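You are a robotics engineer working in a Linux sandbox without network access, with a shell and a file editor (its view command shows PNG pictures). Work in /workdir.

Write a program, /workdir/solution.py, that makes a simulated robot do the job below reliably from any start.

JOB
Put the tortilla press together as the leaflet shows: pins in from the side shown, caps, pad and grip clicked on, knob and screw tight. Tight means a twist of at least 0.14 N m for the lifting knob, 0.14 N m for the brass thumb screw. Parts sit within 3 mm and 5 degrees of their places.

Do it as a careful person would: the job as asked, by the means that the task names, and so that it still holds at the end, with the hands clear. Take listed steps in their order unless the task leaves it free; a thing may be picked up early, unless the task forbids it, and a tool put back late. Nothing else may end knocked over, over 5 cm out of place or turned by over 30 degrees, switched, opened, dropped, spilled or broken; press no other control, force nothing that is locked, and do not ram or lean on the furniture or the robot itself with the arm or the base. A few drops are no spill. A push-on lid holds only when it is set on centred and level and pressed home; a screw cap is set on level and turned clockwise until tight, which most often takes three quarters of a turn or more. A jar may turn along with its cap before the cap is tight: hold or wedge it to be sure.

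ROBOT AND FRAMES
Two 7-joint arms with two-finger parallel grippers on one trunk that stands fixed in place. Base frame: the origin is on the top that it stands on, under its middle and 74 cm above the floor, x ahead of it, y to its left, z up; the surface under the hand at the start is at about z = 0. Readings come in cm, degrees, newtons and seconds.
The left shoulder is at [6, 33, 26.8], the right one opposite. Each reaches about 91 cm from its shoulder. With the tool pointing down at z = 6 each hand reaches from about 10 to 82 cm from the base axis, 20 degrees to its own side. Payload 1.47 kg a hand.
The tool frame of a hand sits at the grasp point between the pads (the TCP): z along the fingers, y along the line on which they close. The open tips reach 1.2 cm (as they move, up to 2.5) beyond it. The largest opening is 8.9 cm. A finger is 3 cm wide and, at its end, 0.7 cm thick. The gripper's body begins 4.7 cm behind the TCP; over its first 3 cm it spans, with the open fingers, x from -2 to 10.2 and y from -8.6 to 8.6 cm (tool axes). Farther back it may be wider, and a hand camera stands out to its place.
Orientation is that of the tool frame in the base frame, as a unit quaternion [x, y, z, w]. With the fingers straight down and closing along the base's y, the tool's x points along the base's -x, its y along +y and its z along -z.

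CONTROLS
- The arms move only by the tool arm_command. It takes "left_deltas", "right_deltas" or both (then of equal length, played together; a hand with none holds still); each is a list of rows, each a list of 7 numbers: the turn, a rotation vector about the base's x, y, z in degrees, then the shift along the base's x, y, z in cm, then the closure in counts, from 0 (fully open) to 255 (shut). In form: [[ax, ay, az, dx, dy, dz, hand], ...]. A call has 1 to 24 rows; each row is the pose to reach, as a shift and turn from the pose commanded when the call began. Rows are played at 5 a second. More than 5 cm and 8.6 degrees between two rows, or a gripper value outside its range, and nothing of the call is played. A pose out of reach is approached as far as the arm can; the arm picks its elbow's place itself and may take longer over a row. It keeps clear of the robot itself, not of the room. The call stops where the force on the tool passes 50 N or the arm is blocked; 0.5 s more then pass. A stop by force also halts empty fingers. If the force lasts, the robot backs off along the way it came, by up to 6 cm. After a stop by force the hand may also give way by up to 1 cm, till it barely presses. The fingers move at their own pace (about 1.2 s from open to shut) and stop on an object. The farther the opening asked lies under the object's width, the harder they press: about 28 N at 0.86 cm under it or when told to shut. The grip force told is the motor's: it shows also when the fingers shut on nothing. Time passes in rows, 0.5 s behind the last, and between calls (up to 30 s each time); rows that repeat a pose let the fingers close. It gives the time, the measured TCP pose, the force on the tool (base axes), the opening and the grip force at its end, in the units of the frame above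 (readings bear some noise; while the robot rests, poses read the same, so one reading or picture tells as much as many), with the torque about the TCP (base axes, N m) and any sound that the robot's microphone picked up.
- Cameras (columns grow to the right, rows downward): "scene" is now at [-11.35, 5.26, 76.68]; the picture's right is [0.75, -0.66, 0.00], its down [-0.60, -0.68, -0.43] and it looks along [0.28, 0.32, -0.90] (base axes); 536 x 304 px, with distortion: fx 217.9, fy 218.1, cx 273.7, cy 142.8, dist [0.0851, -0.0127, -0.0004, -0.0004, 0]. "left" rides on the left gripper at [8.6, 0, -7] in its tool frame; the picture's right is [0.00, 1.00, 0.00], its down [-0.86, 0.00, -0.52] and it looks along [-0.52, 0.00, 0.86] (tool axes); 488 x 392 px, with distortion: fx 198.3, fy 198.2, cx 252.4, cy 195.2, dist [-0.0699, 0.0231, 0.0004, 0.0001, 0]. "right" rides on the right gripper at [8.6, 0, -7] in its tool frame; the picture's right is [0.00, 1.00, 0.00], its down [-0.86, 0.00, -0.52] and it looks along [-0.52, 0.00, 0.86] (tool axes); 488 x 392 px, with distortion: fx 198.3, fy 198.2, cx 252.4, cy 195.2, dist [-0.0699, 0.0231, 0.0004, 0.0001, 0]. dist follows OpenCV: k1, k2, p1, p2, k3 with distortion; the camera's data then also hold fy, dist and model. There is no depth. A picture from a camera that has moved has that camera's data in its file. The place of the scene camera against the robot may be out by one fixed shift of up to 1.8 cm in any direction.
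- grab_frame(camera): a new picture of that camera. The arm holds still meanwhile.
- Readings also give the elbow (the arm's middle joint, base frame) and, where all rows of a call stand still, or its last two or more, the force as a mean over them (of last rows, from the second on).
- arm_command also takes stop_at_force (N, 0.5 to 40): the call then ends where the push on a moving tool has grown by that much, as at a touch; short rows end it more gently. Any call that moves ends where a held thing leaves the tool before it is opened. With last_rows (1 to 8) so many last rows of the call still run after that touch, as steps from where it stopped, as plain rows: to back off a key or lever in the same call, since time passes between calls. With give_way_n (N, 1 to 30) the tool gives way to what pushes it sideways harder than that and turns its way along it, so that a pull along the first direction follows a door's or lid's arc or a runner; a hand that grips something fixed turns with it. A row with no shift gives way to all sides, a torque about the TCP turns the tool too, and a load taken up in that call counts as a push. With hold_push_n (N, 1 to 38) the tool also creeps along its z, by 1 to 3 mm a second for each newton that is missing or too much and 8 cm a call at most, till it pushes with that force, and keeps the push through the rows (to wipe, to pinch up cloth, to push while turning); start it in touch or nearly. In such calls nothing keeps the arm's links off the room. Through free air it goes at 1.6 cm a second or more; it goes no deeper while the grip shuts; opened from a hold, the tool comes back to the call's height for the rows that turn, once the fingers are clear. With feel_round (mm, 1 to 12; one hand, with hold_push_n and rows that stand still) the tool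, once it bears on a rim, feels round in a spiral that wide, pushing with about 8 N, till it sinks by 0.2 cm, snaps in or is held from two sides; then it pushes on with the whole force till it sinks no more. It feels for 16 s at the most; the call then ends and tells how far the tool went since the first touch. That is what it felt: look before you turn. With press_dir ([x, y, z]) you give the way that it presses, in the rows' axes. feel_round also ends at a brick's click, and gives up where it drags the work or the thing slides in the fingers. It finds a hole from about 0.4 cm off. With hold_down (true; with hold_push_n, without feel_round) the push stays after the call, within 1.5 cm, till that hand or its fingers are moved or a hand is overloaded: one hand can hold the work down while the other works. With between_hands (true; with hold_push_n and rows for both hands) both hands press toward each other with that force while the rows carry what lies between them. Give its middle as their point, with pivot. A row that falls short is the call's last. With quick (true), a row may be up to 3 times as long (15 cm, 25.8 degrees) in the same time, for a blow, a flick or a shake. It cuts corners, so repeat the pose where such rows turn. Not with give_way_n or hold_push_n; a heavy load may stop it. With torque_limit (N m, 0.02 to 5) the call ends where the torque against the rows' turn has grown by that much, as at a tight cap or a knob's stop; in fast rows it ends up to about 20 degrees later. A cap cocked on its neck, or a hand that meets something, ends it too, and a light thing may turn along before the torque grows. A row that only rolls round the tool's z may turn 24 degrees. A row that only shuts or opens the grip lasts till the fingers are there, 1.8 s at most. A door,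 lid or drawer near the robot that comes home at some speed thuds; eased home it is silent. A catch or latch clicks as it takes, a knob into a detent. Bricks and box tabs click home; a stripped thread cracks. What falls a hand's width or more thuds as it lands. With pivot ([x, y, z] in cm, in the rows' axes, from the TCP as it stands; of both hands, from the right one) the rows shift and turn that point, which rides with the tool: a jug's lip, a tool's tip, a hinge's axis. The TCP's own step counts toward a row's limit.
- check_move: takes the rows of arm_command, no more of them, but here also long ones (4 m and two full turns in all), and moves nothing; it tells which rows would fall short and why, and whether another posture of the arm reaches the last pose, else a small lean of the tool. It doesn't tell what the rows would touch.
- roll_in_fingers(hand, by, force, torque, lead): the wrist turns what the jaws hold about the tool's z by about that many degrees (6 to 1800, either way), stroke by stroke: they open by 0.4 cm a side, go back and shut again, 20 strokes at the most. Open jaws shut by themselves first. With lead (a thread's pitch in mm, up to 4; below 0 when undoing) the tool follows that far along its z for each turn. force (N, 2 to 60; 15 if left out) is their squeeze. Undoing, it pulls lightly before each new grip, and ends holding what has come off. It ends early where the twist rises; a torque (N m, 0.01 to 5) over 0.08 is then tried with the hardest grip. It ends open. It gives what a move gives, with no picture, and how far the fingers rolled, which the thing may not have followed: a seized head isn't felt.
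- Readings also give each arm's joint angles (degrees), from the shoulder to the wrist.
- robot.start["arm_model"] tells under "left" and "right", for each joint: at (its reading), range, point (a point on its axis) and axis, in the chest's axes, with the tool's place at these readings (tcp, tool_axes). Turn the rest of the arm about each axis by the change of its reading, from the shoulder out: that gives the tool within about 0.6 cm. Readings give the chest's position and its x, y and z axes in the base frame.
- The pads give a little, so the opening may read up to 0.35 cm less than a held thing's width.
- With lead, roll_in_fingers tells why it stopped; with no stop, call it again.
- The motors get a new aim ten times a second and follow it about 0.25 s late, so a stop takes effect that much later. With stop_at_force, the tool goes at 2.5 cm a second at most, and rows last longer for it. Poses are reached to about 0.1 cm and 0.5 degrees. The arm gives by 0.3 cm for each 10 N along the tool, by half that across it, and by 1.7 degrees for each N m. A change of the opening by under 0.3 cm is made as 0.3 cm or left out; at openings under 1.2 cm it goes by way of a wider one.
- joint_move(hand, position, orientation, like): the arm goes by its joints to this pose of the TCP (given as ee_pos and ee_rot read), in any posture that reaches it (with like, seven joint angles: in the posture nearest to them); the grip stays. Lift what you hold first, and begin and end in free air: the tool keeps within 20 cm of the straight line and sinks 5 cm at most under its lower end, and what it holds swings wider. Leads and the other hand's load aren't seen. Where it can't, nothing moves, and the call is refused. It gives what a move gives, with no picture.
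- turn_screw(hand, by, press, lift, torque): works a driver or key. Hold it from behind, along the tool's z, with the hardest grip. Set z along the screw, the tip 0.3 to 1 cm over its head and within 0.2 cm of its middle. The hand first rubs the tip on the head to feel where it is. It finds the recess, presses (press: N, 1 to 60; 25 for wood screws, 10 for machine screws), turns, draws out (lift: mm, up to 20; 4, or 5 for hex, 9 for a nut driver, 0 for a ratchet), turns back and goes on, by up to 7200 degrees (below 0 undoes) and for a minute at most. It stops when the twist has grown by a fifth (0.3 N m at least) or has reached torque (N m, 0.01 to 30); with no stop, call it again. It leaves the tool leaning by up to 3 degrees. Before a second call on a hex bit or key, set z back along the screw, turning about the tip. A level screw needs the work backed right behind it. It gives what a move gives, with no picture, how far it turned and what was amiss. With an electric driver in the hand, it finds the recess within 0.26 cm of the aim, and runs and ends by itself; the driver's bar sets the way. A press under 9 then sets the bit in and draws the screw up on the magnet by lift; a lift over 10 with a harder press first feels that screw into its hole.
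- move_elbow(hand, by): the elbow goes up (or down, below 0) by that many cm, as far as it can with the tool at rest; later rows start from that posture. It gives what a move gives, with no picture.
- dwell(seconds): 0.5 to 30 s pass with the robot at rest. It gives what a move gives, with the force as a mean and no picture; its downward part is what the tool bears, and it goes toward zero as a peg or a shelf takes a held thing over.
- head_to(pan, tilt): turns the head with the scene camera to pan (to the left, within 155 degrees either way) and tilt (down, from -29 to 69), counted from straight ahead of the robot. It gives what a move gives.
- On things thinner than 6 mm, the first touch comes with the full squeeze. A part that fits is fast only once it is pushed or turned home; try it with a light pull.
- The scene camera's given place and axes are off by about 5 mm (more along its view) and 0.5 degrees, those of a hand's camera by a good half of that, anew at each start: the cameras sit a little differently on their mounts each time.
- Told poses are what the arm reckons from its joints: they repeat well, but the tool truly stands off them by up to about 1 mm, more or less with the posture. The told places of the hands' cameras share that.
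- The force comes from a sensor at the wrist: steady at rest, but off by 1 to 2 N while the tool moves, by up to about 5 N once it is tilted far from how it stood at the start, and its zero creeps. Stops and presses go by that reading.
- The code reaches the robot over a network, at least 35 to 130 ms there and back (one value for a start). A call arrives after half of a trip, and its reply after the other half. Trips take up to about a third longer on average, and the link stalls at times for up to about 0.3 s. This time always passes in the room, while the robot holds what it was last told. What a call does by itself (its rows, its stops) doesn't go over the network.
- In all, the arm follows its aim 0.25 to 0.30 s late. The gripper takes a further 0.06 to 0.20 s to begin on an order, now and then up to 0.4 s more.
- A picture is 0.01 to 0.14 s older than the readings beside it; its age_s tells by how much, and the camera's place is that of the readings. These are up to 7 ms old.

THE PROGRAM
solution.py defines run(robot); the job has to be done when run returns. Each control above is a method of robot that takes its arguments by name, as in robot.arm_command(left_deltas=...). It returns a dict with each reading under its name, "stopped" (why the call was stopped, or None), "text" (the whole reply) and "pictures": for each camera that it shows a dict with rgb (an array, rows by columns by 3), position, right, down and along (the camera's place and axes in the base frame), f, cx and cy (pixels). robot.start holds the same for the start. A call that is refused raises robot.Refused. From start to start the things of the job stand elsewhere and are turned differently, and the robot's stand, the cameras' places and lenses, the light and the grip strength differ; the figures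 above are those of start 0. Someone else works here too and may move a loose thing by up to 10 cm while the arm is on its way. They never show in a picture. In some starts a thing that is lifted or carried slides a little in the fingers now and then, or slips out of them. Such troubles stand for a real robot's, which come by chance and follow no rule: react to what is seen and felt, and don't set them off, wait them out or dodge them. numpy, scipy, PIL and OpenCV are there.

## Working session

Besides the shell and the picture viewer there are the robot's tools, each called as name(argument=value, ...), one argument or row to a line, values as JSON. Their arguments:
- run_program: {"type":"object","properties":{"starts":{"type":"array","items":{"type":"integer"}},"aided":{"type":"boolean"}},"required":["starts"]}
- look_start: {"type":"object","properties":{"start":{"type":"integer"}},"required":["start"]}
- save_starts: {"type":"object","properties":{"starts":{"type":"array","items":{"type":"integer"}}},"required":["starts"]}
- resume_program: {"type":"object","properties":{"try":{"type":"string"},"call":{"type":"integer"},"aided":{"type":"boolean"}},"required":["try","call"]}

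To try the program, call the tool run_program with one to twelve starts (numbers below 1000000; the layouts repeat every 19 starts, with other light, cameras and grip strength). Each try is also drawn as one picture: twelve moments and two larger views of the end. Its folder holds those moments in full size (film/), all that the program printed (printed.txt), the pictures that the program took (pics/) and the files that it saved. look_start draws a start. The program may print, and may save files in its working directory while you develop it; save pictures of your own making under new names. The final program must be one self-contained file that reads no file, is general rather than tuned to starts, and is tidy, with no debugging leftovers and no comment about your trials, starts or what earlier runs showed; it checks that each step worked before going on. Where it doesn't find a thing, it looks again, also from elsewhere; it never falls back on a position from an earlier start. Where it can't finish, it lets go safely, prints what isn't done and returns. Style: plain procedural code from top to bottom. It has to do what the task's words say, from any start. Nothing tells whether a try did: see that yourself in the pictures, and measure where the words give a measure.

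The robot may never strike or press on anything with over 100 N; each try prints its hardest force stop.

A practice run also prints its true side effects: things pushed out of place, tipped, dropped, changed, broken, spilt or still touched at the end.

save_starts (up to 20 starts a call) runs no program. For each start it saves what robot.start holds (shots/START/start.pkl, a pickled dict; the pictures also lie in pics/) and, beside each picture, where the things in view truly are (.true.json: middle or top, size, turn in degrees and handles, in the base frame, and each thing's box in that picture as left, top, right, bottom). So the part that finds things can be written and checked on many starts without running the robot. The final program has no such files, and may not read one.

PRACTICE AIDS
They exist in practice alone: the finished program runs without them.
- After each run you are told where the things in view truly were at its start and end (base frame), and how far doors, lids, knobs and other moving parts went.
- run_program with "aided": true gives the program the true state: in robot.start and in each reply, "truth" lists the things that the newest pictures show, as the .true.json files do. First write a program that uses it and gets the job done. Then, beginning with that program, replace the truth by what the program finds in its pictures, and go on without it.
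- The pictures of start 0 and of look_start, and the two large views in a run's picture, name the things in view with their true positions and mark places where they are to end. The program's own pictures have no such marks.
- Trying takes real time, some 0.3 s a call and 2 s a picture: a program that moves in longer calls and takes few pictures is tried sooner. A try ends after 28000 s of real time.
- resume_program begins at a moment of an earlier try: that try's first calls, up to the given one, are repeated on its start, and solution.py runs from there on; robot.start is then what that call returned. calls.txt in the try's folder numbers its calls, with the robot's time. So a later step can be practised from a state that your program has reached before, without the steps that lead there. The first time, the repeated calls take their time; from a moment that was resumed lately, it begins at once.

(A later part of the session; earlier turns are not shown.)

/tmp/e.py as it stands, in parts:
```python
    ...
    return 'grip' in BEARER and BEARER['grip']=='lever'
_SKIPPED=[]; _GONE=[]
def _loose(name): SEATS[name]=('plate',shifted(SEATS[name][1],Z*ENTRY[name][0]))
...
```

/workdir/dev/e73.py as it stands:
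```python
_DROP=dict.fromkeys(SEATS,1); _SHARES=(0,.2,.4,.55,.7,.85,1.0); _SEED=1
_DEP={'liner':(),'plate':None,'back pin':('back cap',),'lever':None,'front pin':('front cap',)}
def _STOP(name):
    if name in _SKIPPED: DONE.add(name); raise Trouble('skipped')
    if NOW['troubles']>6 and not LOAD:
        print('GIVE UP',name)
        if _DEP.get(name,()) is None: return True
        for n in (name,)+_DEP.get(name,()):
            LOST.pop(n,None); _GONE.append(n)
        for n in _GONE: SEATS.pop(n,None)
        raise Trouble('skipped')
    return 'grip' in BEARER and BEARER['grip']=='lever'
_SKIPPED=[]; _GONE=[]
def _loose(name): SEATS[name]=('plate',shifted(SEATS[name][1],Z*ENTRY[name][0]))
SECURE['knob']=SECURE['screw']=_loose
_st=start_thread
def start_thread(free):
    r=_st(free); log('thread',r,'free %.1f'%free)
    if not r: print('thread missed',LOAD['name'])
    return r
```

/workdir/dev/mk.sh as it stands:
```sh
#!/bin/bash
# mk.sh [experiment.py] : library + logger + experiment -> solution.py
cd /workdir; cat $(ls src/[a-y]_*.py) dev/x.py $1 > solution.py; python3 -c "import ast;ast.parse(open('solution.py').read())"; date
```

```bash
cd /workdir && cat src/i_plan.py
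```

```text
# ---------------------------------------------------------------- choosing grasps

# The width at which the jaws meet a part, and how far they open to take it.
WIDTH = {"base": 5.8, "liner": 1.4, "plate": 1.2, "lever": 1.4, "pin": 1.57, "cap": 1.57, "grip": 1.9, "pad": 2.4,
         "knob": 2.75, "screw": 2.45}
OPENING = {kind: width + (1.4 if kind == "cap" else 1.9) for kind, width in WIDTH.items()}
# Round parts: the stretch of the axis that the jaws can hold.
STRETCH = {"pin": (7.3, 9.1), "cap": (0, 1.78), "grip": (2.2, 5.6), "pad": (0, 1.3), "knob": (1.6, 2.7), "screw": (1.5, 2.62)}
# Grasps that leave a round part free to go on: the tool's slants to the axis, how near to the part's origin
# the fingers come, and how far they reach past the axis.
FITTING = {"pin": ((90,), (7.6,), (0.9, 0.6, 0.4)), "cap": ((90,), (1.28,), (0.55, 0.4)), "grip": ((90, 75, 105), (2.45,), (0.8, 0.5)),
           "pad": ((0, 15, 30, 45), (0.3, 0.5), (1.5, 1.1, 0.7)),
           "knob": ((0, 15, 30, 45, 60), (1.2, 1.6, 2.0), (1.5, 1.1, 0.7)),
           "screw": ((0, 15, 30, 45, 60), (1.2, 1.6, 2.0), (1.5, 1.1, 0.7))}
# Other parts: the lowest points of the finger tips, the best side for the camera, and the leans allowed.
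HANDLES = {"base": ([(0, 9.9, 1.3), (0, -9.9, 1.3)], 90, (0, -15, 15)),
           "liner": ([(9.3, 0, 0.5)], -90, (0, -15, 15, -30, 30)), "plate": ([(0, 3.0, 0.9)], 90, (0, -10, 10, -20, 20)),
           "lever": ([(0, 7.0, 2.8)], -90, (0, -10, 10, -20, 20))}
# From how far away a part goes to its seat, along its own z.
LEAD_IN = {"liner": 1.2, "plate": 2.7, "lever": 2.8, "pin": 7.7, "cap": 1.7, "grip": 7.9, "pad": 1.6, "knob": 1.8, "screw": 1.7}
THREADED = ("knob", "screw")
FIRST_TURN = flat(0, 0, -40)
HOVER = 13.0
SIDE_WALL = 90.0   # how far to the right of the parts board the table ends at a wall
FAILED = []   # hands and tool frames that the robot could not get to
BUSY = ["left"]   # the hand that is not parked


def round_grasps(kind, slants, lows, beyonds):
    """Tool frames in a round part's axes, with what speaks against each."""
    tools, costs, tip = [], [], tip_reach(WIDTH[kind])
    stretch = np.outer(np.linspace(*STRETCH[kind], 30), Z)
    length = np.ptp(STRETCH[kind])
    for slant, low, beyond, side in itertools.product(slants, lows, beyonds, (1, -1)):
        s, c = np.sin(np.radians(slant)), np.cos(np.radians(slant))
        axes = axes_about((-s, 0, -c), (side * c, 0, -side * s))
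        T = frame(np.array([1.5 * abs(c) - beyond, 0, low + 1.5 * s]) - axes[:, 2] * tip, axes)
        local = at(inverse(T), stretch)
        held = length * np.mean((abs(local[:, 0]) < 1.5) & (local[:, 2] < tip - 0.2))
        if held > 0.42:
            blind = side < 0 and kind in ("pin", "cap", "grip")
            askew = kind in THREADED and (slant, beyond) != (0, 1.5)
            tools.append(T)
            costs.append(4 * max(0, 1 - held / min(length, 2.5)) + abs(1.5 - beyond) + 3 * blind + 1.5 * askew)
    return np.array(tools), np.array(costs) - min(costs)


def tip_at(point, yaw, lean, opening):
    """The tool frame in which the lowest edge of the finger tips is as high as a point, and their middle over it."""
    return pointing_down(point + Z * 1.5 * abs(np.sin(np.radians(lean))), yaw, lean) @ frame(-Z * tip_reach(opening))


def grasps(kind, fitting):
    if kind in HANDLES:
        points, yaw, leans = HANDLES[kind]
        choices, blind = list(itertools.product(points, (0, 180), leans)), 2.0 if fitting and kind != "liner" else 0.2
        return (np.array([tip_at(point, yaw + turned, lean, WIDTH[kind]) for point, turned, lean in choices]),
                np.array([blind * turned / 180 for _, turned, _ in choices]))
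    if fitting:
        return round_grasps(kind, *FITTING[kind])
    first, last = STRETCH[kind]
    slants = (75, 90, 105) if kind in ("pin", "grip") else range(0, 181, 15)
    return round_grasps(kind, slants, np.arange(first - 2.85, last - 0.4, 0.3), (0.4, 0.7, 1.1, 1.5, 1.9, 2.3))


def spins(name, T):
    """All the frames that put a part in the same place."""
    if kind_of(name) in HANDLES:
        return T[None]
    level = frame(T[:3, 3], axes_about(T[:3, 2], Z if abs(T[2, 2]) < 0.9 else X))
    return np.array([level @ flat(0, 0, spin) for spin in range(0, 360, 10)])


def raised(T, height):
    T = np.array(T)
    T[..., 2, 3] = np.maximum(T[..., 2, 3], height)
    return T


def strain(hand, tools, openings, maps, limit=2000):
    """What speaks against each of some tool frames: infinite where the hand would touch something or can't get there."""
    exact, narrow, padded, strange = maps
    lean, roll = np.degrees(np.arccos(np.clip(-tools[:, 2, 2], -1, 1))), abs(tools[:, 2, 1])
    cost = np.where((lean < 67) & (roll < 0.52), (lean / 30) ** 2 + (roll / 0.3) ** 2 + 0.4 * (hand not in BUSY), np.inf)
    for failed_hand, T in FAILED:
        if failed_hand == hand:
            near = ramp(np.linalg.norm(tools[:, :2, 3] - T[:2, 3], axis=1), 6, 2)
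            cost += near * (1.5 + 7 * ramp(abs(tools[:, :3, :3] - T[:3, :3]).max(axis=(1, 2)), 0.6, 0.1))
    live = np.flatnonzero(np.isfinite(cost))
    fingers = spread(tools[live], np.vstack([finger_points(opening) for opening in openings]))
    clear = headroom(fingers, exact)
    live, fingers, clear = live[clear > 0.08], fingers[clear > 0.08], clear[clear > 0.08]
    body = spread(tools[live], body_points(max(openings)))
    above, beside = headroom(body, padded), np.minimum(room_from_robot(hand, body), room_from_robot(hand, fingers))
    extra = 2 * ramp(clear, 0.3, 0.08) + 1.2 * (headroom(fingers, narrow) < 0) + 0.4 * (headroom(fingers, padded) < 0)
    extra += ramp(above, 2.5, 0.6) + 2 * ramp(beside, 2.5, 0)
    extra += 8 * (strange[cells(fingers)] * (fingers[..., 2] < 3)).mean(axis=1) + 4 * (strange[cells(body)] * ramp(body[..., 2], 14, 4)).max(axis=1)
    cost[live] += np.where((above > 0.6) & (beside > 0), extra, np.inf)
    total, live = np.full(len(tools), np.inf), live[np.argsort(cost[live])[:limit]]
    live = live[np.isfinite(cost[live])]
    if len(live):
        q, reached = postures(hand, np.concatenate([tools[live], raised(tools[live], HOVER)]))
        elbow_to_wall = SHOULDER[hand][1] + LINKS[2, 2] * np.sin(np.radians(q[:, 1])) - WORLD["board"][1, 3] + SIDE_WALL
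        reached &= elbow_to_wall > 10
        awkward = 1.5 * ramp(q[:, 3], 170, 178) + 5 * ramp(q[:, 3], 70, 30) + abs(q[:, 2]) / 15
        awkward += ramp(abs(q[:, 6]), 140, 171) + abs(q[:, 6]) / 500
        total[live] = cost[live] + np.where(reached, awkward, np.inf).reshape(2, -1).max(axis=0)
    return total


def placing_strain(name, hand, goals, tools, fitting):
    """What speaks against bringing a part to each goal with each grasp, as a table of grasps by goals."""
    kind, maps = kind_of(name), obstacles(name, *family(name))
    stages = [np.eye(4)]
    if fitting and kind in THREADED:
        stages += [FIRST_TURN]
    if fitting and kind in ("pin", "cap", "grip"):
        stages += [frame(Z * back) for back in np.arange(LEAD_IN[kind], 0, -2.7)]
    costs = [strain(hand, ((goals @ stage)[None] @ tools[:, None]).reshape(-1, 4, 4), (WIDTH[kind], WIDTH[kind] + 1.2)[:1 if count else 2], maps)
             for count, stage in enumerate(stages)]
    return np.max(costs, axis=0).reshape(len(tools), len(goals))


def taking_strain(name, hand, starts, tools):
    """What speaks against taking a part at each start with each grasp, as a table of grasps by starts."""
    openings = WIDTH[kind_of(name)], OPENING[kind_of(name)]
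    return strain(hand, (starts[None] @ tools[:, None]).reshape(-1, 4, 4), openings, obstacles(name), 6000).reshape(len(tools), len(starts))


def best_way(name, start, goals, fitting, extra=0.0, hands=HANDS):
    """The hand, grasp, start frame and goal frame that bring a part from its start to one of some goals, or None."""
    starts, ways = spins(name, start), []
    tools, costs = grasps(kind_of(name), fitting)
    for hand in hands if len(goals) else ():
        taking = taking_strain(name, hand, starts, tools)
        usable = np.flatnonzero(np.isfinite(taking.min(axis=1)))
        if len(usable):
            placing = placing_strain(name, hand, goals, tools[usable], fitting) + extra
            total = costs[usable] + taking[usable].min(axis=1) + placing.min(axis=1)
            best = total.argmin()
            ways.append({"cost": total[best], "hand": hand, "grasp": tools[usable[best]], "fitting": fitting,
                         "start": starts[taking[usable[best]].argmin()], "goal": goals[placing[best].argmin()]})
    return cheapest(ways)


def cheapest(ways):
    return min((way for way in ways if way and np.isfinite(way["cost"])), key=lambda way: way["cost"], default=None)


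def way_to_seat(name, start):
    return best_way(name, start, spins(name, seat_of(name)), True)


def seat_is_open(name):
    """Whether either hand could bring a part to its seat."""
    goals, tools = spins(name, seat_of(name)), grasps(kind_of(name), True)[0]
    return any(np.isfinite(placing_strain(name, hand, goals, tools, True).min()) for hand in HANDS)


def free_spots(name, count):
    """Points of the bare table with room to set a part down, the handiest first."""
    radius = np.linalg.norm((CORNERS[kind_of(name)] - MIDDLE[kind_of(name)])[:, :2 if kind_of(name) in HANDLES else 3], axis=1).max()
    free = ROOM["bare"] & ~footprint(all_but(name), 0.5) & (GRID[..., 1] > WORLD["board"][1, 3] - 18)
    spare = cv2.distanceTransform(free.astype(np.uint8), cv2.DIST_L2, 5) * CELL - radius
    left, right, trunk = (np.linalg.norm(GRID - centre[:2], axis=-1) for centre in (SHOULDER["left"], SHOULDER["right"], np.zeros(2)))
    handy = np.minimum(spare, 6) - 0.5 * np.maximum(28 - np.minimum(left, right), 0) - 0.5 * np.maximum(20 - trunk, 0)
    handy -= 0.1 * np.maximum(np.maximum(left, right) - 66, 0) + 0.5 * np.maximum(GRID[..., 0] - 43, 0)
    handy[spare < (0.0 if radius > 6 else 1.5)] = -np.inf
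    spots = []
    while len(spots) < count and np.isfinite(handy.max()):
        spots.append(GRID[np.unravel_index(handy.argmax(), handy.shape)])
        handy[np.linalg.norm(GRID - spots[-1], axis=-1) < 7] = -np.inf
    return spots


def releases(name, spot, tilts, drops=(0.0,)):
    """Frames in which a part may be let go over a spot, with what speaks against each. The first tilt is the best."""
    frames, costs = [], []
    for tilt, drop, yaw in itertools.product(tilts, drops, range(0, 360, 30)):
        for spin in (0,) if kind_of(name) in HANDLES else (0, 180):
            frames.append(resting(name, spot, yaw, tilt, drop) @ flat(0, 0, spin))
            costs.append(3 * drop + abs(tilt - tilts[0]) / 10)
    return np.array(frames), np.array(costs)


def way_by_table(name, start):
    """A way to a place on the table from which the part gets to its seat more easily, or None.

    A part that lies the wrong way up is turned by about a quarter at a time."""
    kind, rest, ways = kind_of(name), rest_of(name, start), []
    options = [((rest,), (0.0,))] if rest in {"pad": (0,), "cap": (90,)}.get(kind, (0, 57, 69, 85.5, 90)) else []
    if rest == 180 or kind == "cap" and rest == 0:
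        options.append(((90, 105) if rest else (90, 75, 60), (0.0, 0.4, 0.8, 1.2)))
    elif kind == "pad" and rest == 90:
        options.append(((0, 15, 30), (0.0, 0.4, 0.8)))
    elif kind in THREADED and rest:
        options.append(((0,) if kind == "knob" else (57,), (0.0,)))
    for spot, (tilts, drops), hand in itertools.product(free_spots(name, 8), options, HANDS):
        if sum(way["hand"] == hand for way in ways) < 3:
            goals, extra = releases(name, spot, tilts, drops)
            way = best_way(name, start, goals, False, extra, (hand,))
            onward = way and (way_to_seat(name, way["goal"]) if len(drops) == 1 else {"cost": 6.0})
            ways += [{**way, "cost": way["cost"] + onward["cost"] + 3}] if onward else []
    return cheapest(ways)


def slidable(name, goals):
    """For each of some frames, whether a thing can be slid there over the bare table."""
    others = all_but(name, *family(name))
    taken = ~ROOM["bare"] | footprint(others, 1.0 if name == "base" else 0.5)
    if name == "base":
        taken |= footprint({other: T for other, T in others.items() if kind_of(other) in RESTS and other not in BEARER}, 3.0)
    outline = np.vstack([at(inverse(WORLD[name]) @ WORLD[part], CORNERS[kind_of(part)][::2]) for part in [name] + family(name)])
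    before, after = at(WORLD[name], outline), spread(goals, outline)
    return np.all([taken[cells(before + (after - before) * share)].sum(axis=1) <= taken[cells(before)].sum() * (1 - share)
                   for share in (0.5, 0.75, 1.0)], axis=0)


def cramping(bases):
    """For each of some frames of the base, how much room the hands lack for the work that is left."""
    points = [(0, 14, 0), (-5, -2.2, 0), (5, -2.2, 0)]
    for end, y in (("back", HINGE_Y), ("front", -HINGE_Y)):
        needs = ((-4.8,), (6.5, 8.0) * (end + " cap" not in DONE), (-12.4, -10.5, -8.5, -6.5) * (BEARER.get(end + " pin") != "base"))
        points += [(x, y, 0) for need in needs for x in need]
    points = spread(bases, np.array(points))
    tall = cv2.distanceTransform((heights(all_but("base", *family("base"))) < 2.5).astype(np.uint8), cv2.DIST_L2, 5) * CELL
    pedestal = np.min([np.linalg.norm((points - SHOULDER[hand])[..., :2], axis=-1) for hand in HANDS], axis=0)
    lacks = [19 - pedestal, 13 - np.linalg.norm(points, axis=-1), ROOM["sheets"][cells(points + 4 * X)] / 3, 3 * (3.8 - tall[cells(points[:, 1:])])]
    return sum(np.maximum(lack.max(axis=1), 0) for lack in lacks)


def roomier_places(yaws, gain):
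    """Frames that the base can be slid to for more room, the best in each of some directions, with what speaks against each."""
    base, moves = WORLD["base"], np.array(list(itertools.product(range(-12, 13), range(-12, 13), yaws)))
    places = np.array([shifted(base, (dx, dy, 0)) @ flat(0, 0, yaw) for dx, dy, yaw in moves])
    costs = cramping(places) + 0.2 * np.hypot(*moves[:, :2].T) + 0.1 * abs(moves[:, :2] @ base[:2, 0]) + 0.05 * abs(moves[:, 2])
    usable = np.flatnonzero(slidable("base", places) & (costs < cramping(base[None])[0] - gain))
    usable = usable[np.argsort(costs[usable])]
    sorts = np.c_[np.rint(np.arctan2(moves[usable, 1], moves[usable, 0]) * 3), moves[usable, 2]]
    best = usable[np.sort(np.unique(sorts, axis=0, return_index=True)[1])[:16]]
    return places[best], costs[best]


def handier_places(name):
    """Frames that a loose part can be slid to and then be taken from, with what speaks against each."""
    places = np.array([shifted(WORLD[name], turn(Z, way) @ X * 5.5) for way in range(0, 360, 20)])
    places, tools = places[slidable(name, places)], grasps(kind_of(name), False)[0][::1 if name in HANDLES else 5]
    return places, np.array([min(taking_strain(name, hand, spins(name, place), tools).min() for hand in HANDS) for place in places])


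def way_to_shove(name, places, costs):
    """The hand and the tool's frames at start and end with which the shut fingers shove a thing to one of some places, or None."""
    things, ways = [name] + family(name), []
    own, middle = heights({thing: WORLD[thing] for thing in things}), at(WORLD[name], MIDDLE[kind_of(name)] * (name not in ("liner", "plate")))
    stances = np.array([tip_at(np.r_[middle[:2], 1.4 if name == "base" else 0.15], yaw, lean, 0)
                        for yaw in range(0, 360, 30) for lean in (0, 15, 30, 45, -15, -30)])
    fingers, backs = spread(stances, finger_points(0)), np.arange(17, -1, -0.25)
    for place, cost in zip(places, costs):
        shift, starts = (place - WORLD[name])[:3, 3], stances.copy()
        touching = np.array([headroom(fingers - unit(shift) * back, own) < 0 for back in backs])
        starts[:, :3, 3] -= np.outer(backs[touching.argmax(axis=0)] + 1.0, unit(shift))
        ends = shifted(starts, shift + 0.8 * unit(shift))
        stages = [(starts, ()), (shifted(starts, 1.4 * unit(shift)), (name, "plate")), ((starts + ends) / 2, things), (ends, things)]
        for hand in HANDS if np.isfinite(cost) else ():
            total = np.max([strain(hand, tools, (0,), obstacles(*touching)) for tools, touching in stages], axis=0)
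            ways.append({"cost": cost + total.min(), "hand": hand, "start": starts[total.argmin()], "end": ends[total.argmin()]})
    return cheapest(ways)
```

```bash
cd /workdir && sed -i 's/^    if NOW\[.troubles.\]>6 and not LOAD:/    _RND[name]=_RND.get(name,0)+1\n    if (NOW["troubles"]>5 or _RND[name]>28) and not LOAD:/; s/^_SKIPPED=\[\]; _GONE=\[\]/_SKIPPED=[]; _GONE=[]; _RND={}/' dev/e73.py && cat dev/e73.py dev/drop.py > /tmp/e.py && dev/mk.sh /tmp/e.py
```

```text
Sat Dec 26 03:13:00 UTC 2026
```

run_program(
  starts=[12,13,14,15,16,17,18,19,20,21,23,25],
  aided=true,
)

```text
start 12: the program ran to its end; ended at 1786 s after 875 calls; force stops 0; side effects: none; picture: runs/064_start12/film.png
truly, at the start (base frame, cm): press base middle [17.2, 59.1, 2.4], turned 169.0 degrees; press liner middle [40.8, 76.3, 1.2], turned -84.0 degrees; top plate middle [18.7, 86.7, 1.6], turned 110.0 degrees; press lever middle [32.7, 41.5, 3.3], turned -90.0 degrees; hinge pin middle [22.5, 32.2, 2.1], turned -180.0 degrees; hinge pin middle [27.5, 32.2, 2.1], turned -180.0 degrees; pin cap middle [22.6, 25.1, 1.6], turned 180.0 degrees; pin cap middle [27.6, 25.1, 1.6], turned 180.0 degrees; lever pad middle [11.9, 42.7, 0.7], turned -22.0 degrees; lifting knob middle [39.5, 53.5, 1.5], turned 119.0 degrees; brass thumb screw middle [21.9, 18.7, 1.3], turned 163.0 degrees; lever grip middle [39.7, 34.9, 1.9], turned -90.0 degrees; skewer leaflet middle [63.4, -7.0, 13.3], turned -90.0 degrees; cheese cube middle [42.0, 11.3, 1.7], turned -82.0 degrees; skewer stand middle [37.5, -7.0, 1.5], turned -90.0 degrees; cheese cube middle [35.5, 11.3, 1.7], turned -90.0 degrees
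truly, at the end (base frame, cm): press base middle [11.8, 64.0, 2.4], turned 175.0 degrees; press liner middle [30.6, 75.6, 1.4], turned -130.0 degrees; top plate middle [11.8, 62.5, 4.0], turned 175.0 degrees; press lever middle [21.2, 63.1, 0.8], turned -167.0 degrees; hinge pin middle [22.5, 32.2, 2.1], turned -180.0 degrees; hinge pin middle [11.4, 54.4, 3.5], turned 85.0 degrees; pin cap middle [22.6, 25.1, 1.6], turned 180.0 degrees; pin cap middle [7.2, 54.7, 3.5], turned -95.0 degrees; lever pad middle [12.0, 64.0, 5.4], turned 81.0 degrees; lifting knob middle [17.1, 65.7, 5.8], turned 172.0 degrees; brass thumb screw middle [40.2, 53.2, 1.3], turned -61.0 degrees; lever grip middle [39.7, 34.9, 1.9], turned -90.0 degrees; rubber pad middle [23.7, 81.3, 0.1], turned -87.0 degrees; narrow tasting plate middle [39.0, -26.2, 0.4], turned -90.0 degrees; parts board middle [34.0, 34.0, 2.6], turned -90.0 degrees; skewer leaflet middle [63.4, -7.0, 13.3], turned -90.0 degrees
[54 115] INJECT liner share 0.4 at [18.09 68.86  9.17]
[54 115] liner: the liner was dropped
[70 146] liner: the fingers met something on their way to the liner
[85 178] liner: the fingers met something on their way to the liner
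[100 208] liner: the fingers met something on their way to the liner
[115 240] liner: the fingers met something on their way to the liner
[131 271] liner: the fingers met something on their way to the liner
[131 271] GIVE UP liner
[131 271] liner: skipped
[142 286] INJECT plate share 0.55 at [11.42 62.59 12.72]
[142 286] plate: the plate was dropped
[217 427] INJECT back pin share 0.0 at [27.74 36.7   8.94]
[217 427] back pin: the back pin was dropped
[268 522] INJECT back cap share 0.4 at [18.96 51.41  9.43]
[268 522] back cap: the back cap was dropped
[351 677] INJECT pad share 0.85 at [18.27 63.04 12.89]
[351 677] pad: the pad was dropped
[470 896] INJECT knob share 0.85 at [23.41 63.73 12.55]
[470 896] knob: the knob was dropped
[565 1064] INJECT screw share 0.85 at [14.54 66.32 12.45]
[565 1064] screw: the screw was dropped
[614 1172] screw: the screw is not where it was
[638 1245] screw: the screw lies otherwise than it seemed
[650 1264] screw: the fingers did not close on the screw
[826 1641] GIVE UP screw
[826 1641] screw: skipped
[839 1661] INJECT lever share 0.85 at [12.42 72.44 15.69]
[839 1661] lever: the lever was dropped
[847 1672] lever: the lever can't be taken
[854 1699] lever: the lever can't be taken
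[861 1729] lever: the lever can't be taken
[868 1758] lever: the lever can't be taken
[875 1786] lever: the lever can't be taken
[875 1786] GIVE UP lever
[875 1786] cpu 466
[875 1786] end

start 13: the program ran to its end; ended at 3278 s after 1487 calls; force stops 0; side effects: none; picture: runs/064_start13/film.png
truly, at the start (base frame, cm): press base middle [32.2, 28.7, 2.4], turned -79.0 degrees; press liner middle [41.6, 52.1, 1.2], turned -107.0 degrees; top plate middle [15.6, 51.5, 1.6], turned 91.0 degrees; press lever middle [33.5, 12.3, 3.3], turned -91.0 degrees; hinge pin middle [23.2, 3.0, 2.1], turned 179.0 degrees; hinge pin middle [28.2, 3.0, 2.1], turned 179.0 degrees; pin cap middle [23.2, -4.0, 1.6], turned 179.0 degrees; pin cap middle [28.2, -4.1, 1.6], turned 179.0 degrees; lever pad middle [6.4, -10.7, 0.7], turned -144.0 degrees; lifting knob middle [13.2, 0.0, 1.5], turned -79.0 degrees; brass thumb screw middle [50.5, 7.2, 1.3], turned -146.0 degrees; lever grip middle [40.4, 5.5, 1.9], turned -91.0 degrees; parts board middle [34.6, 4.8, 2.6], turned -91.0 degrees; sausage slice middle [42.0, -12.7, 1.5], turned -82.0 degrees; sausage slice middle [35.5, -12.7, 1.5], turned -90.0 degrees; press leaflet middle [63.4, 27.5, 13.3], turned -90.0 degrees
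truly, at the end (base frame, cm): press base middle [34.8, 30.5, 2.4], turned -79.0 degrees; press liner middle [35.1, 28.9, 3.4], turned -80.0 degrees; top plate middle [36.3, 30.9, 4.0], turned -79.0 degrees; press lever middle [36.6, 18.2, 1.1], turned -118.0 degrees; hinge pin middle [23.2, 3.0, 2.1], turned 179.0 degrees; hinge pin middle [43.2, 29.9, 3.9], turned 152.0 degrees; pin cap middle [23.2, -4.0, 1.6], turned 179.0 degrees; pin cap middle [28.2, -4.1, 1.6], turned 179.0 degrees; lever pad middle [34.9, 30.6, 5.4], turned 123.0 degrees; lifting knob middle [13.8, 32.9, 1.4], turned -162.0 degrees; brass thumb screw middle [38.5, 21.8, 0.9], turned -54.0 degrees; lever grip middle [40.4, 5.5, 1.9], turned -91.0 degrees; parts board middle [34.7, 4.8, 2.6], turned -91.0 degrees; sausage slice middle [35.5, -12.7, 1.5], turned -90.0 degrees; sausage slice middle [42.0, -12.7, 1.5], turned -82.0 degrees; press leaflet middle [63.4, 27.5, 13.3], turned -90.0 degrees
[51 111] INJECT liner share 0.7 at [36.56 21.4   9.95]
[51 111] liner: the liner was dropped
[90 177] INJECT plate share 1.0 at [34.25 25.07 12.9 ]
[90 177] plate: the plate was dropped
[162 313] INJECT back pin share 0.85 at [41.74 44.61  8.8 ]
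[162 313] back pin: the back pin was dropped
[369 759] back pin: the left hand did not get to [ -4. -10.  20.]
[555 1184] back pin: the back pin can't be found
[676 1467] back pin: the back pin can't be found
[1004 2211] GIVE UP back pin
[1004 2211] back pin: skipped
[1028 2266] INJECT pad share 0.2 at [28.65  2.1   9.32]
[1028 2266] pad: the pad was dropped
[1119 2426] INJECT knob share 1.0 at [31.65 35.13 12.64]
[1119 2426] knob: the knob was dropped
[1153 2485] knob: the knob can't be found
[1181 2551] knob: the knob can't be found
[1211 2618] knob: the knob can't be found
[1237 2682] knob: the knob can't be found
[1267 2749] knob: the knob can't be found
[1267 2749] GIVE UP knob
[1267 2749] knob: skipped
[1286 2800] INJECT screw share 0.7 at [33.73 25.27 12.11]
[1286 2800] screw: the screw was dropped
[1317 2853] screw: the screw can't be found
[1352 2928] screw: the screw can't be found
[1381 2993] screw: the screw can't be found
[1412 3062] screw: the screw can't be found
[1443 3132] screw: the screw can't be found
[1443 3132] GIVE UP screw
[1443 3132] screw: skipped
[1456 3167] INJECT lever share 0.85 at [35.19 24.08 15.77]
[1456 3167] lever: the lever was dropped
[1463 3179] lever: the lever can't be taken
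[1469 3203] lever: the lever can't be taken
[1475 3228] lever: the lever can't be taken
[1481 3253] lever: the lever can't be taken
[1487 3278] lever: the lever can't be taken
[1487 3278] GIVE UP lever
[1487 3278] cpu 824
[1487 3278] end

start 14: the program ran to its end; ended at 2792 s after 1348 calls; force stops 0; side effects: none; picture: runs/064_start14/film.png
truly, at the start (base frame, cm): press base middle [20.2, 59.0, 2.4], turned -74.0 degrees; press liner middle [42.7, 83.2, 1.2], turned -99.0 degrees; top plate middle [15.3, 83.5, 1.6], turned 125.0 degrees; press lever middle [33.7, 41.9, 3.3], turned -86.0 degrees; hinge pin middle [24.2, 31.9, 2.1], turned -176.0 degrees; hinge pin middle [29.2, 32.2, 2.1], turned -176.0 degrees; pin cap middle [24.8, 24.9, 1.6], turned -176.0 degrees; pin cap middle [29.8, 25.2, 1.6], turned -176.0 degrees; lever pad middle [9.1, 18.3, 0.7], turned -137.0 degrees; lifting knob middle [40.4, 66.7, 1.5], turned 74.0 degrees; brass thumb screw middle [16.7, 29.5, 1.3], turned 176.0 degrees; lever grip middle [41.1, 35.7, 1.9], turned -86.0 degrees; skewer leaflet middle [63.4, -7.0, 13.3], turned -90.0 degrees; cheese cube middle [42.0, 11.3, 1.7], turned -82.0 degrees; cheese cube middle [35.5, 11.3, 1.7], turned -90.0 degrees; skewer stand middle [37.5, -7.0, 1.5], turned -90.0 degrees
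truly, at the end (base frame, cm): press base middle [10.6, 61.4, 2.4], turned -72.0 degrees; top plate middle [12.0, 61.8, 4.0], turned -73.0 degrees; press lever middle [10.2, 61.4, 4.9], turned -72.0 degrees; pin cap middle [29.8, 25.2, 1.6], turned -176.0 degrees; lifting knob middle [21.6, 78.8, 1.5], turned -68.0 degrees; brass thumb screw middle [9.7, 39.2, 1.2], turned 28.0 degrees; lever grip middle [17.2, 63.7, 6.7], turned 108.0 degrees; rubber pad middle [19.8, 78.9, 0.1], turned -104.0 degrees; parts board middle [35.5, 34.5, 2.6], turned -86.0 degrees; narrow tasting plate middle [39.0, -26.2, 0.4], turned -90.0 degrees; skewer leaflet middle [63.4, -7.0, 13.3], turned -90.0 degrees; ranch pot middle [21.5, -24.0, 2.0], turned -90.0 degrees
[32 77] INJECT liner share 1.0 at [23.33 50.14 10.26]
[32 77] liner: the liner was dropped
[73 149] INJECT plate share 1.0 at [20.01 62.89 12.64]
[73 149] plate: the plate was dropped
[115 219] INJECT back pin share 0.4 at [30.62 65.9   9.09]
[115 219] back pin: the back pin was dropped
[281 575] back pin: the back pin can't be found
[357 742] back pin: the back pin can't be found
[390 810] back pin: the back pin can't be found
[467 976] back pin: the back pin can't be found
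[575 1226] back pin: the back pin can't be found
[575 1226] GIVE UP back pin
[575 1226] back pin: skipped
[595 1273] INJECT pad share 0.85 at [20.34 59.52 12.89]
[595 1273] pad: the pad was dropped
[736 1563] INJECT knob share 0.2 at [18.   69.51 10.02]
[736 1563] knob: the knob was dropped
[765 1611] knob: the knob can't be found
[791 1676] knob: the knob can't be found
[819 1741] knob: the knob can't be found
[847 1806] knob: the knob can't be found
[879 1877] knob: the knob can't be found
[879 1877] GIVE UP knob
[879 1877] knob: skipped
[905 1940] INJECT screw share 0.4 at [20.99 50.22 10.39]
[905 1940] screw: the screw was dropped
[931 1985] screw: the screw can't be found
[959 2045] screw: the screw can't be found
[996 2132] screw: the screw can't be taken
[1027 2199] screw: the screw can't be taken
[1059 2266] screw: the screw can't be taken
[1059 2266] GIVE UP screw
[1059 2266] screw: skipped
[1071 2288] INJECT lever share 0.0 at [31.54 41.7  12.77]
[1071 2288] lever: the lever was dropped
[1121 2377] INJECT front pin share 0.2 at [18.63 60.67 11.38]
[1121 2377] front pin: the front pin was dropped
[1178 2486] INJECT front cap share 0.4 at [13.03 51.04  9.04]
[1178 2486] front cap: the front cap was dropped
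[1226 2561] front cap: the front cap is held the wrong way round
[1294 2683] INJECT grip share 0.7 at [23.8  65.5  12.31]
[1294 2683] grip: the grip was dropped
[1314 2722] grip: the grip is not where it was
[1348 2792] cpu 717
[1348 2792] end

start 15: the program ran to its end; ended at 597 s after 386 calls; force stops 0; side effects: none; picture: runs/064_start15/film.png
truly, at the start (base frame, cm): press base middle [29.9, 38.1, 2.4], turned -90.0 degrees; press liner middle [42.4, 63.9, 1.2], turned 92.0 degrees; top plate middle [12.9, 56.8, 1.6], turned -88.0 degrees; press lever middle [26.7, 21.3, 3.3], turned -90.0 degrees; hinge pin middle [16.6, 11.9, 2.1], turned -180.0 degrees; hinge pin middle [21.6, 11.9, 2.1], turned -180.0 degrees; lever pad middle [47.6, 19.4, 0.7], turned 162.0 degrees; lifting knob middle [48.8, 12.7, 1.5], turned -91.0 degrees; brass thumb screw middle [50.6, 1.1, 1.3], turned -56.0 degrees; lever grip middle [33.7, 14.6, 1.9], turned -90.0 degrees; sausage slice middle [42.0, -2.7, 1.5], turned -82.0 degrees; sausage slice middle [35.5, -2.7, 1.5], turned -90.0 degrees; cheese cube middle [42.0, -8.7, 1.7], turned -82.0 degrees; long tasting plate middle [35.5, -5.5, 0.4], turned -90.0 degrees; cheese cube middle [35.5, -8.7, 1.7], turned -90.0 degrees; sausage slice middle [29.0, -2.7, 1.5], turned -98.0 degrees
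truly, at the end (base frame, cm): press base middle [34.0, 38.1, 2.4], turned -90.0 degrees; press liner middle [35.8, 44.2, 4.9], turned -38.0 degrees; top plate middle [41.1, 56.4, 2.0], turned -60.0 degrees; press lever middle [26.7, 21.3, 3.3], turned -90.0 degrees; hinge pin middle [16.6, 11.9, 2.1], turned -180.0 degrees; hinge pin middle [21.6, 11.9, 2.1], turned -180.0 degrees; pin cap middle [16.6, 4.9, 1.6], turned 180.0 degrees; pin cap middle [21.6, 4.9, 1.6], turned 180.0 degrees; lever pad middle [47.6, 19.4, 0.7], turned 162.0 degrees; lifting knob middle [48.8, 12.7, 1.5], turned -91.0 degrees; brass thumb screw middle [50.6, 1.1, 1.3], turned -56.0 degrees; lever grip middle [33.7, 14.6, 1.9], turned -90.0 degrees; rubber pad middle [20.8, 58.4, 0.1], turned -73.0 degrees; press leaflet middle [62.3, 41.8, 13.3], turned -89.0 degrees; skewer leaflet middle [63.4, -27.0, 13.3], turned -90.0 degrees; skewer stand middle [37.5, -27.0, 1.5], turned -90.0 degrees
[60 123] INJECT liner share 0.7 at [37.48 32.22  9.37]
[60 123] liner: the liner was dropped
[67 134] liner: the liner can't be taken
[74 152] liner: the liner can't be taken
[81 171] liner: the liner can't be taken
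[88 190] liner: the liner can't be taken
[95 210] liner: the liner can't be taken
[95 210] GIVE UP liner
[95 210] liner: skipped
[107 233] INJECT plate share 0.2 at [29.95 46.99 10.98]
[107 233] plate: the plate was dropped
[160 310] plate: the plate does not go in
[197 353] plate: the plate does not go in
[238 400] plate: the plate does not go in
[298 490] plate: the plate does not go in
[337 536] plate: the plate does not go in
[379 586] plate: the plate does not go in
[386 597] GIVE UP plate
[386 597] cpu 109
[386 597] end

start 16: the program ran to its end; ended at 2164 s after 982 calls; force stops 0; side effects: none; picture: runs/064_start16/film.png
truly, at the start (base frame, cm): press base middle [30.6, 27.9, 2.4], turned -79.0 degrees; press liner middle [31.3, 50.7, 1.3], turned 178.0 degrees; top plate middle [9.0, 49.6, 1.6], turned -101.0 degrees; press lever middle [32.3, 12.4, 3.3], turned -89.0 degrees; hinge pin middle [22.3, 2.9, 2.1], turned -179.0 degrees; hinge pin middle [27.3, 3.0, 2.1], turned -179.0 degrees; pin cap middle [22.5, -4.2, 1.6], turned -179.0 degrees; pin cap middle [27.5, -4.1, 1.6], turned -179.0 degrees; lever pad middle [38.5, -2.3, 1.5], turned 97.0 degrees; lifting knob middle [11.4, 16.2, 1.5], turned 60.0 degrees; brass thumb screw middle [43.5, -4.8, 2.1], turned -160.0 degrees; lever grip middle [39.4, 5.9, 1.9], turned -89.0 degrees; press leaflet middle [60.9, 30.8, 13.3], turned -89.0 degrees; parts board middle [33.7, 4.9, 2.6], turned -89.0 degrees; sausage slice middle [42.0, -12.7, 1.5], turned -82.0 degrees; sausage slice middle [35.5, -12.7, 1.5], turned -90.0 degrees
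truly, at the end (base frame, cm): press base middle [35.7, 34.1, 2.4], turned -93.0 degrees; press liner middle [35.6, 32.4, 3.4], turned -93.0 degrees; top plate middle [37.3, 34.0, 4.0], turned -93.0 degrees; press lever middle [35.3, 33.8, 4.9], turned -95.0 degrees; hinge pin middle [26.2, 35.1, 3.5], turned 177.0 degrees; hinge pin middle [45.3, 33.8, 3.5], turned 177.0 degrees; pin cap middle [25.9, 30.9, 3.5], turned 177.0 degrees; pin cap middle [45.1, 29.5, 3.5], turned -3.0 degrees; lifting knob middle [33.9, 39.2, 5.8], turned 139.0 degrees; brass thumb screw middle [35.1, 18.4, 0.9], turned 177.0 degrees; lever grip middle [42.7, 33.2, 6.7], turned -95.0 degrees; press leaflet middle [60.9, 30.8, 13.3], turned -89.0 degrees; rubber pad middle [17.4, 50.5, 0.1], turned -100.0 degrees; parts board middle [33.8, 4.9, 2.6], turned -89.0 degrees; skewer leaflet middle [63.4, -37.0, 13.3], turned -90.0 degrees; skewer stand middle [37.5, -37.0, 1.5], turned -90.0 degrees
[55 120] INJECT liner share 0.85 at [32.49 19.21  9.86]
[55 120] liner: the liner was dropped
[94 183] INJECT plate share 0.2 at [31.86 44.36 10.25]
[94 183] plate: the plate was dropped
[135 254] INJECT back pin share 0.0 at [27.29  7.51  8.81]
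[135 254] back pin: the back pin was dropped
[344 835] INJECT back cap share 0.85 at [42.22 20.66  9.25]
[344 835] back cap: the back cap was dropped
[441 1009] INJECT pad share 0.7 at [32.92 28.51 12.54]
[441 1009] pad: the pad was dropped
[504 1110] INJECT knob share 0.4 at [28.36 25.6  10.75]
[504 1110] knob: the knob was dropped
[555 1207] INJECT screw share 0.7 at [30.53 23.67 12.19]
[555 1207] screw: the screw was dropped
[586 1266] screw: the screw can't be found
[621 1352] screw: the screw can't be found
[650 1422] screw: the screw can't be found
[681 1497] screw: the screw can't be found
[712 1576] screw: the screw can't be found
[712 1576] GIVE UP screw
[712 1576] screw: skipped
[726 1616] INJECT lever share 0.2 at [33.34 25.63 15.74]
[726 1616] lever: the lever was dropped
[798 1769] INJECT front pin share 0.0 at [22.28  7.5   8.78]
[798 1769] front pin: the front pin was dropped
[847 1871] INJECT front cap share 1.0 at [23.52 21.56  9.23]
[847 1871] front cap: the front cap was dropped
[941 2082] INJECT grip share 0.0 at [39.61  5.98  9.08]
[941 2082] grip: the grip was dropped
[982 2164] cpu 574
[982 2164] end

start 17: the program ran to its end; ended at 1528 s after 752 calls; force stops 0; side effects: none; picture: runs/064_start17/film.png
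truly, at the start (base frame, cm): press base middle [24.0, 48.0, 2.4], turned -104.0 degrees; press liner middle [42.7, 70.6, 1.2], turned -97.0 degrees; top plate middle [21.3, 73.4, 1.6], turned 12.0 degrees; press lever middle [34.7, 32.0, 3.3], turned -94.0 degrees; hinge pin middle [24.0, 23.3, 2.1], turned 176.0 degrees; hinge pin middle [28.9, 23.0, 2.1], turned 176.0 degrees; pin cap middle [23.6, 16.3, 1.6], turned 176.0 degrees; pin cap middle [28.6, 15.9, 1.6], turned 176.0 degrees; lever pad middle [14.8, 29.5, 0.7], turned -68.0 degrees; lifting knob middle [7.2, 17.1, 1.5], turned 71.0 degrees; brass thumb screw middle [50.5, 20.7, 0.9], turned 67.0 degrees; lever grip middle [41.2, 24.9, 1.9], turned -94.0 degrees; cheese cube middle [42.0, 1.3, 1.7], turned -82.0 degrees; cheese cube middle [35.5, 1.3, 1.7], turned -90.0 degrees; sausage slice middle [42.0, 7.3, 1.5], turned -82.0 degrees; sausage slice middle [35.5, 7.3, 1.5], turned -90.0 degrees
truly, at the end (base frame, cm): press base middle [30.1, 51.2, 2.4], turned -98.0 degrees; press liner middle [30.0, 49.5, 3.4], turned -98.0 degrees; top plate middle [31.5, 50.9, 4.0], turned -98.0 degrees; press lever middle [28.9, 45.3, 4.3], turned 1.0 degrees; hinge pin middle [24.0, 23.3, 2.1], turned 176.0 degrees; hinge pin middle [39.7, 50.2, 3.5], turned 172.0 degrees; pin cap middle [23.6, 16.2, 1.6], turned 176.0 degrees; pin cap middle [39.0, 46.0, 3.6], turned -9.0 degrees; lever pad middle [30.1, 51.1, 5.4], turned -37.0 degrees; lifting knob middle [28.6, 56.4, 5.8], turned -173.0 degrees; brass thumb screw middle [27.2, 46.5, 5.4], turned 104.0 degrees; lever grip middle [41.3, 24.9, 1.9], turned -94.0 degrees; parts board middle [35.5, 24.4, 2.6], turned -94.0 degrees; press leaflet middle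 [63.4, 47.5, 13.3], turned -90.0 degrees; narrow tasting plate middle [39.0, -36.2, 0.4], turned -90.0 degrees; skewer leaflet middle [63.4, -17.0, 13.3], turned -90.0 degrees
[53 118] INJECT liner share 0.85 at [28.68 42.2   9.95]
[53 118] liner: the liner was dropped
[93 183] INJECT plate share 1.0 at [29.57 53.82 12.87]
[93 183] plate: the plate was dropped
[138 259] INJECT back pin share 0.55 at [41.58 61.53  8.96]
[138 259] back pin: the back pin was dropped
[193 364] INJECT back cap share 0.85 at [38.51 42.52  9.16]
[193 364] back cap: the back cap was dropped
[217 403] back cap: the back cap is held the wrong way round
[312 580] INJECT pad share 0.0 at [ 5.39 61.09  9.07]
[312 580] pad: the pad was dropped
[437 810] INJECT knob share 0.4 at [31.74 29.34 10.67]
[437 810] knob: the knob was dropped
[473 890] thread missed knob
[504 945] screw: the screw has slipped out of the fingers
[531 1000] INJECT screw share 0.0 at [52.35 20.67  9.6 ]
[531 1000] screw: the screw was dropped
[562 1060] screw: the screw has slipped out of the fingers
[614 1145] INJECT lever share 0.55 at [18.51 51.59 15.65]
[614 1145] lever: the lever was dropped
[640 1202] lever: the lever can't be found
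[668 1286] lever: the lever can't be found
[698 1370] lever: the lever can't be found
[726 1449] lever: the lever can't be found
[752 1527] lever: the lever can't be found
[752 1527] GIVE UP lever
[752 1527] cpu 390
[752 1527] end

start 18: the program ran to its end; ended at 1760 s after 839 calls; force stops 0; side effects: none; picture: runs/064_start18/film.png
truly, at the start (base frame, cm): press base middle [33.9, 28.8, 2.4], turned -78.0 degrees; press liner middle [40.9, 53.5, 1.2], turned -90.0 degrees; press lever middle [35.0, 11.0, 3.3], turned -88.0 degrees; hinge pin middle [25.2, 1.2, 2.1], turned -178.0 degrees; hinge pin middle [30.2, 1.4, 2.1], turned -178.0 degrees; pin cap middle [25.6, -5.8, 1.6], turned -178.0 degrees; pin cap middle [30.6, -5.6, 1.6], turned -178.0 degrees; lever pad middle [4.5, 6.5, 0.7], turned 77.0 degrees; lifting knob middle [44.7, -3.9, 2.3], turned 128.0 degrees; brass thumb screw middle [17.8, 9.9, 1.3], turned -14.0 degrees; lever grip middle [42.2, 4.6, 1.9], turned -88.0 degrees; press leaflet middle [63.4, 27.5, 13.3], turned -90.0 degrees; sausage slice middle [42.0, -12.7, 1.5], turned -82.0 degrees; sausage slice middle [35.5, -12.7, 1.5], turned -90.0 degrees; parts board middle [36.6, 3.5, 2.6], turned -88.0 degrees; sausage slice middle [29.0, -12.7, 1.5], turned -98.0 degrees
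truly, at the end (base frame, cm): press base middle [33.8, 28.2, 2.4], turned -92.0 degrees; press liner middle [33.6, 26.7, 3.4], turned -91.0 degrees; top plate middle [35.3, 28.1, 4.0], turned -91.0 degrees; press lever middle [36.0, 15.9, 2.1], turned 99.0 degrees; hinge pin middle [25.3, 1.2, 2.1], turned -178.0 degrees; hinge pin middle [43.4, 28.4, 3.5], turned -2.0 degrees; pin cap middle [25.6, -5.8, 1.6], turned -178.0 degrees; pin cap middle [43.3, 24.1, 3.6], turned 6.0 degrees; lever pad middle [33.8, 28.1, 5.4], turned 94.0 degrees; lifting knob middle [31.7, 33.2, 5.8], turned 131.0 degrees; brass thumb screw middle [31.5, 23.2, 5.4], turned -55.0 degrees; lever grip middle [42.3, 4.6, 1.9], turned -88.0 degrees; skewer leaflet middle [63.4, -37.0, 13.3], turned -90.0 degrees; rubber pad middle [22.4, 47.9, 0.1], turned -99.0 degrees; skewer stand middle [37.5, -37.0, 1.5], turned -90.0 degrees; cheese cube middle [42.0, -18.7, 1.7], turned -82.0 degrees
[26 70] liner: the base is not where it was
[44 101] INJECT liner share 0.7 at [28.73 17.36  9.91]
[44 101] liner: the liner was dropped
[104 208] INJECT plate share 0.0 at [21.92 51.26  9.9 ]
[104 208] plate: the plate was dropped
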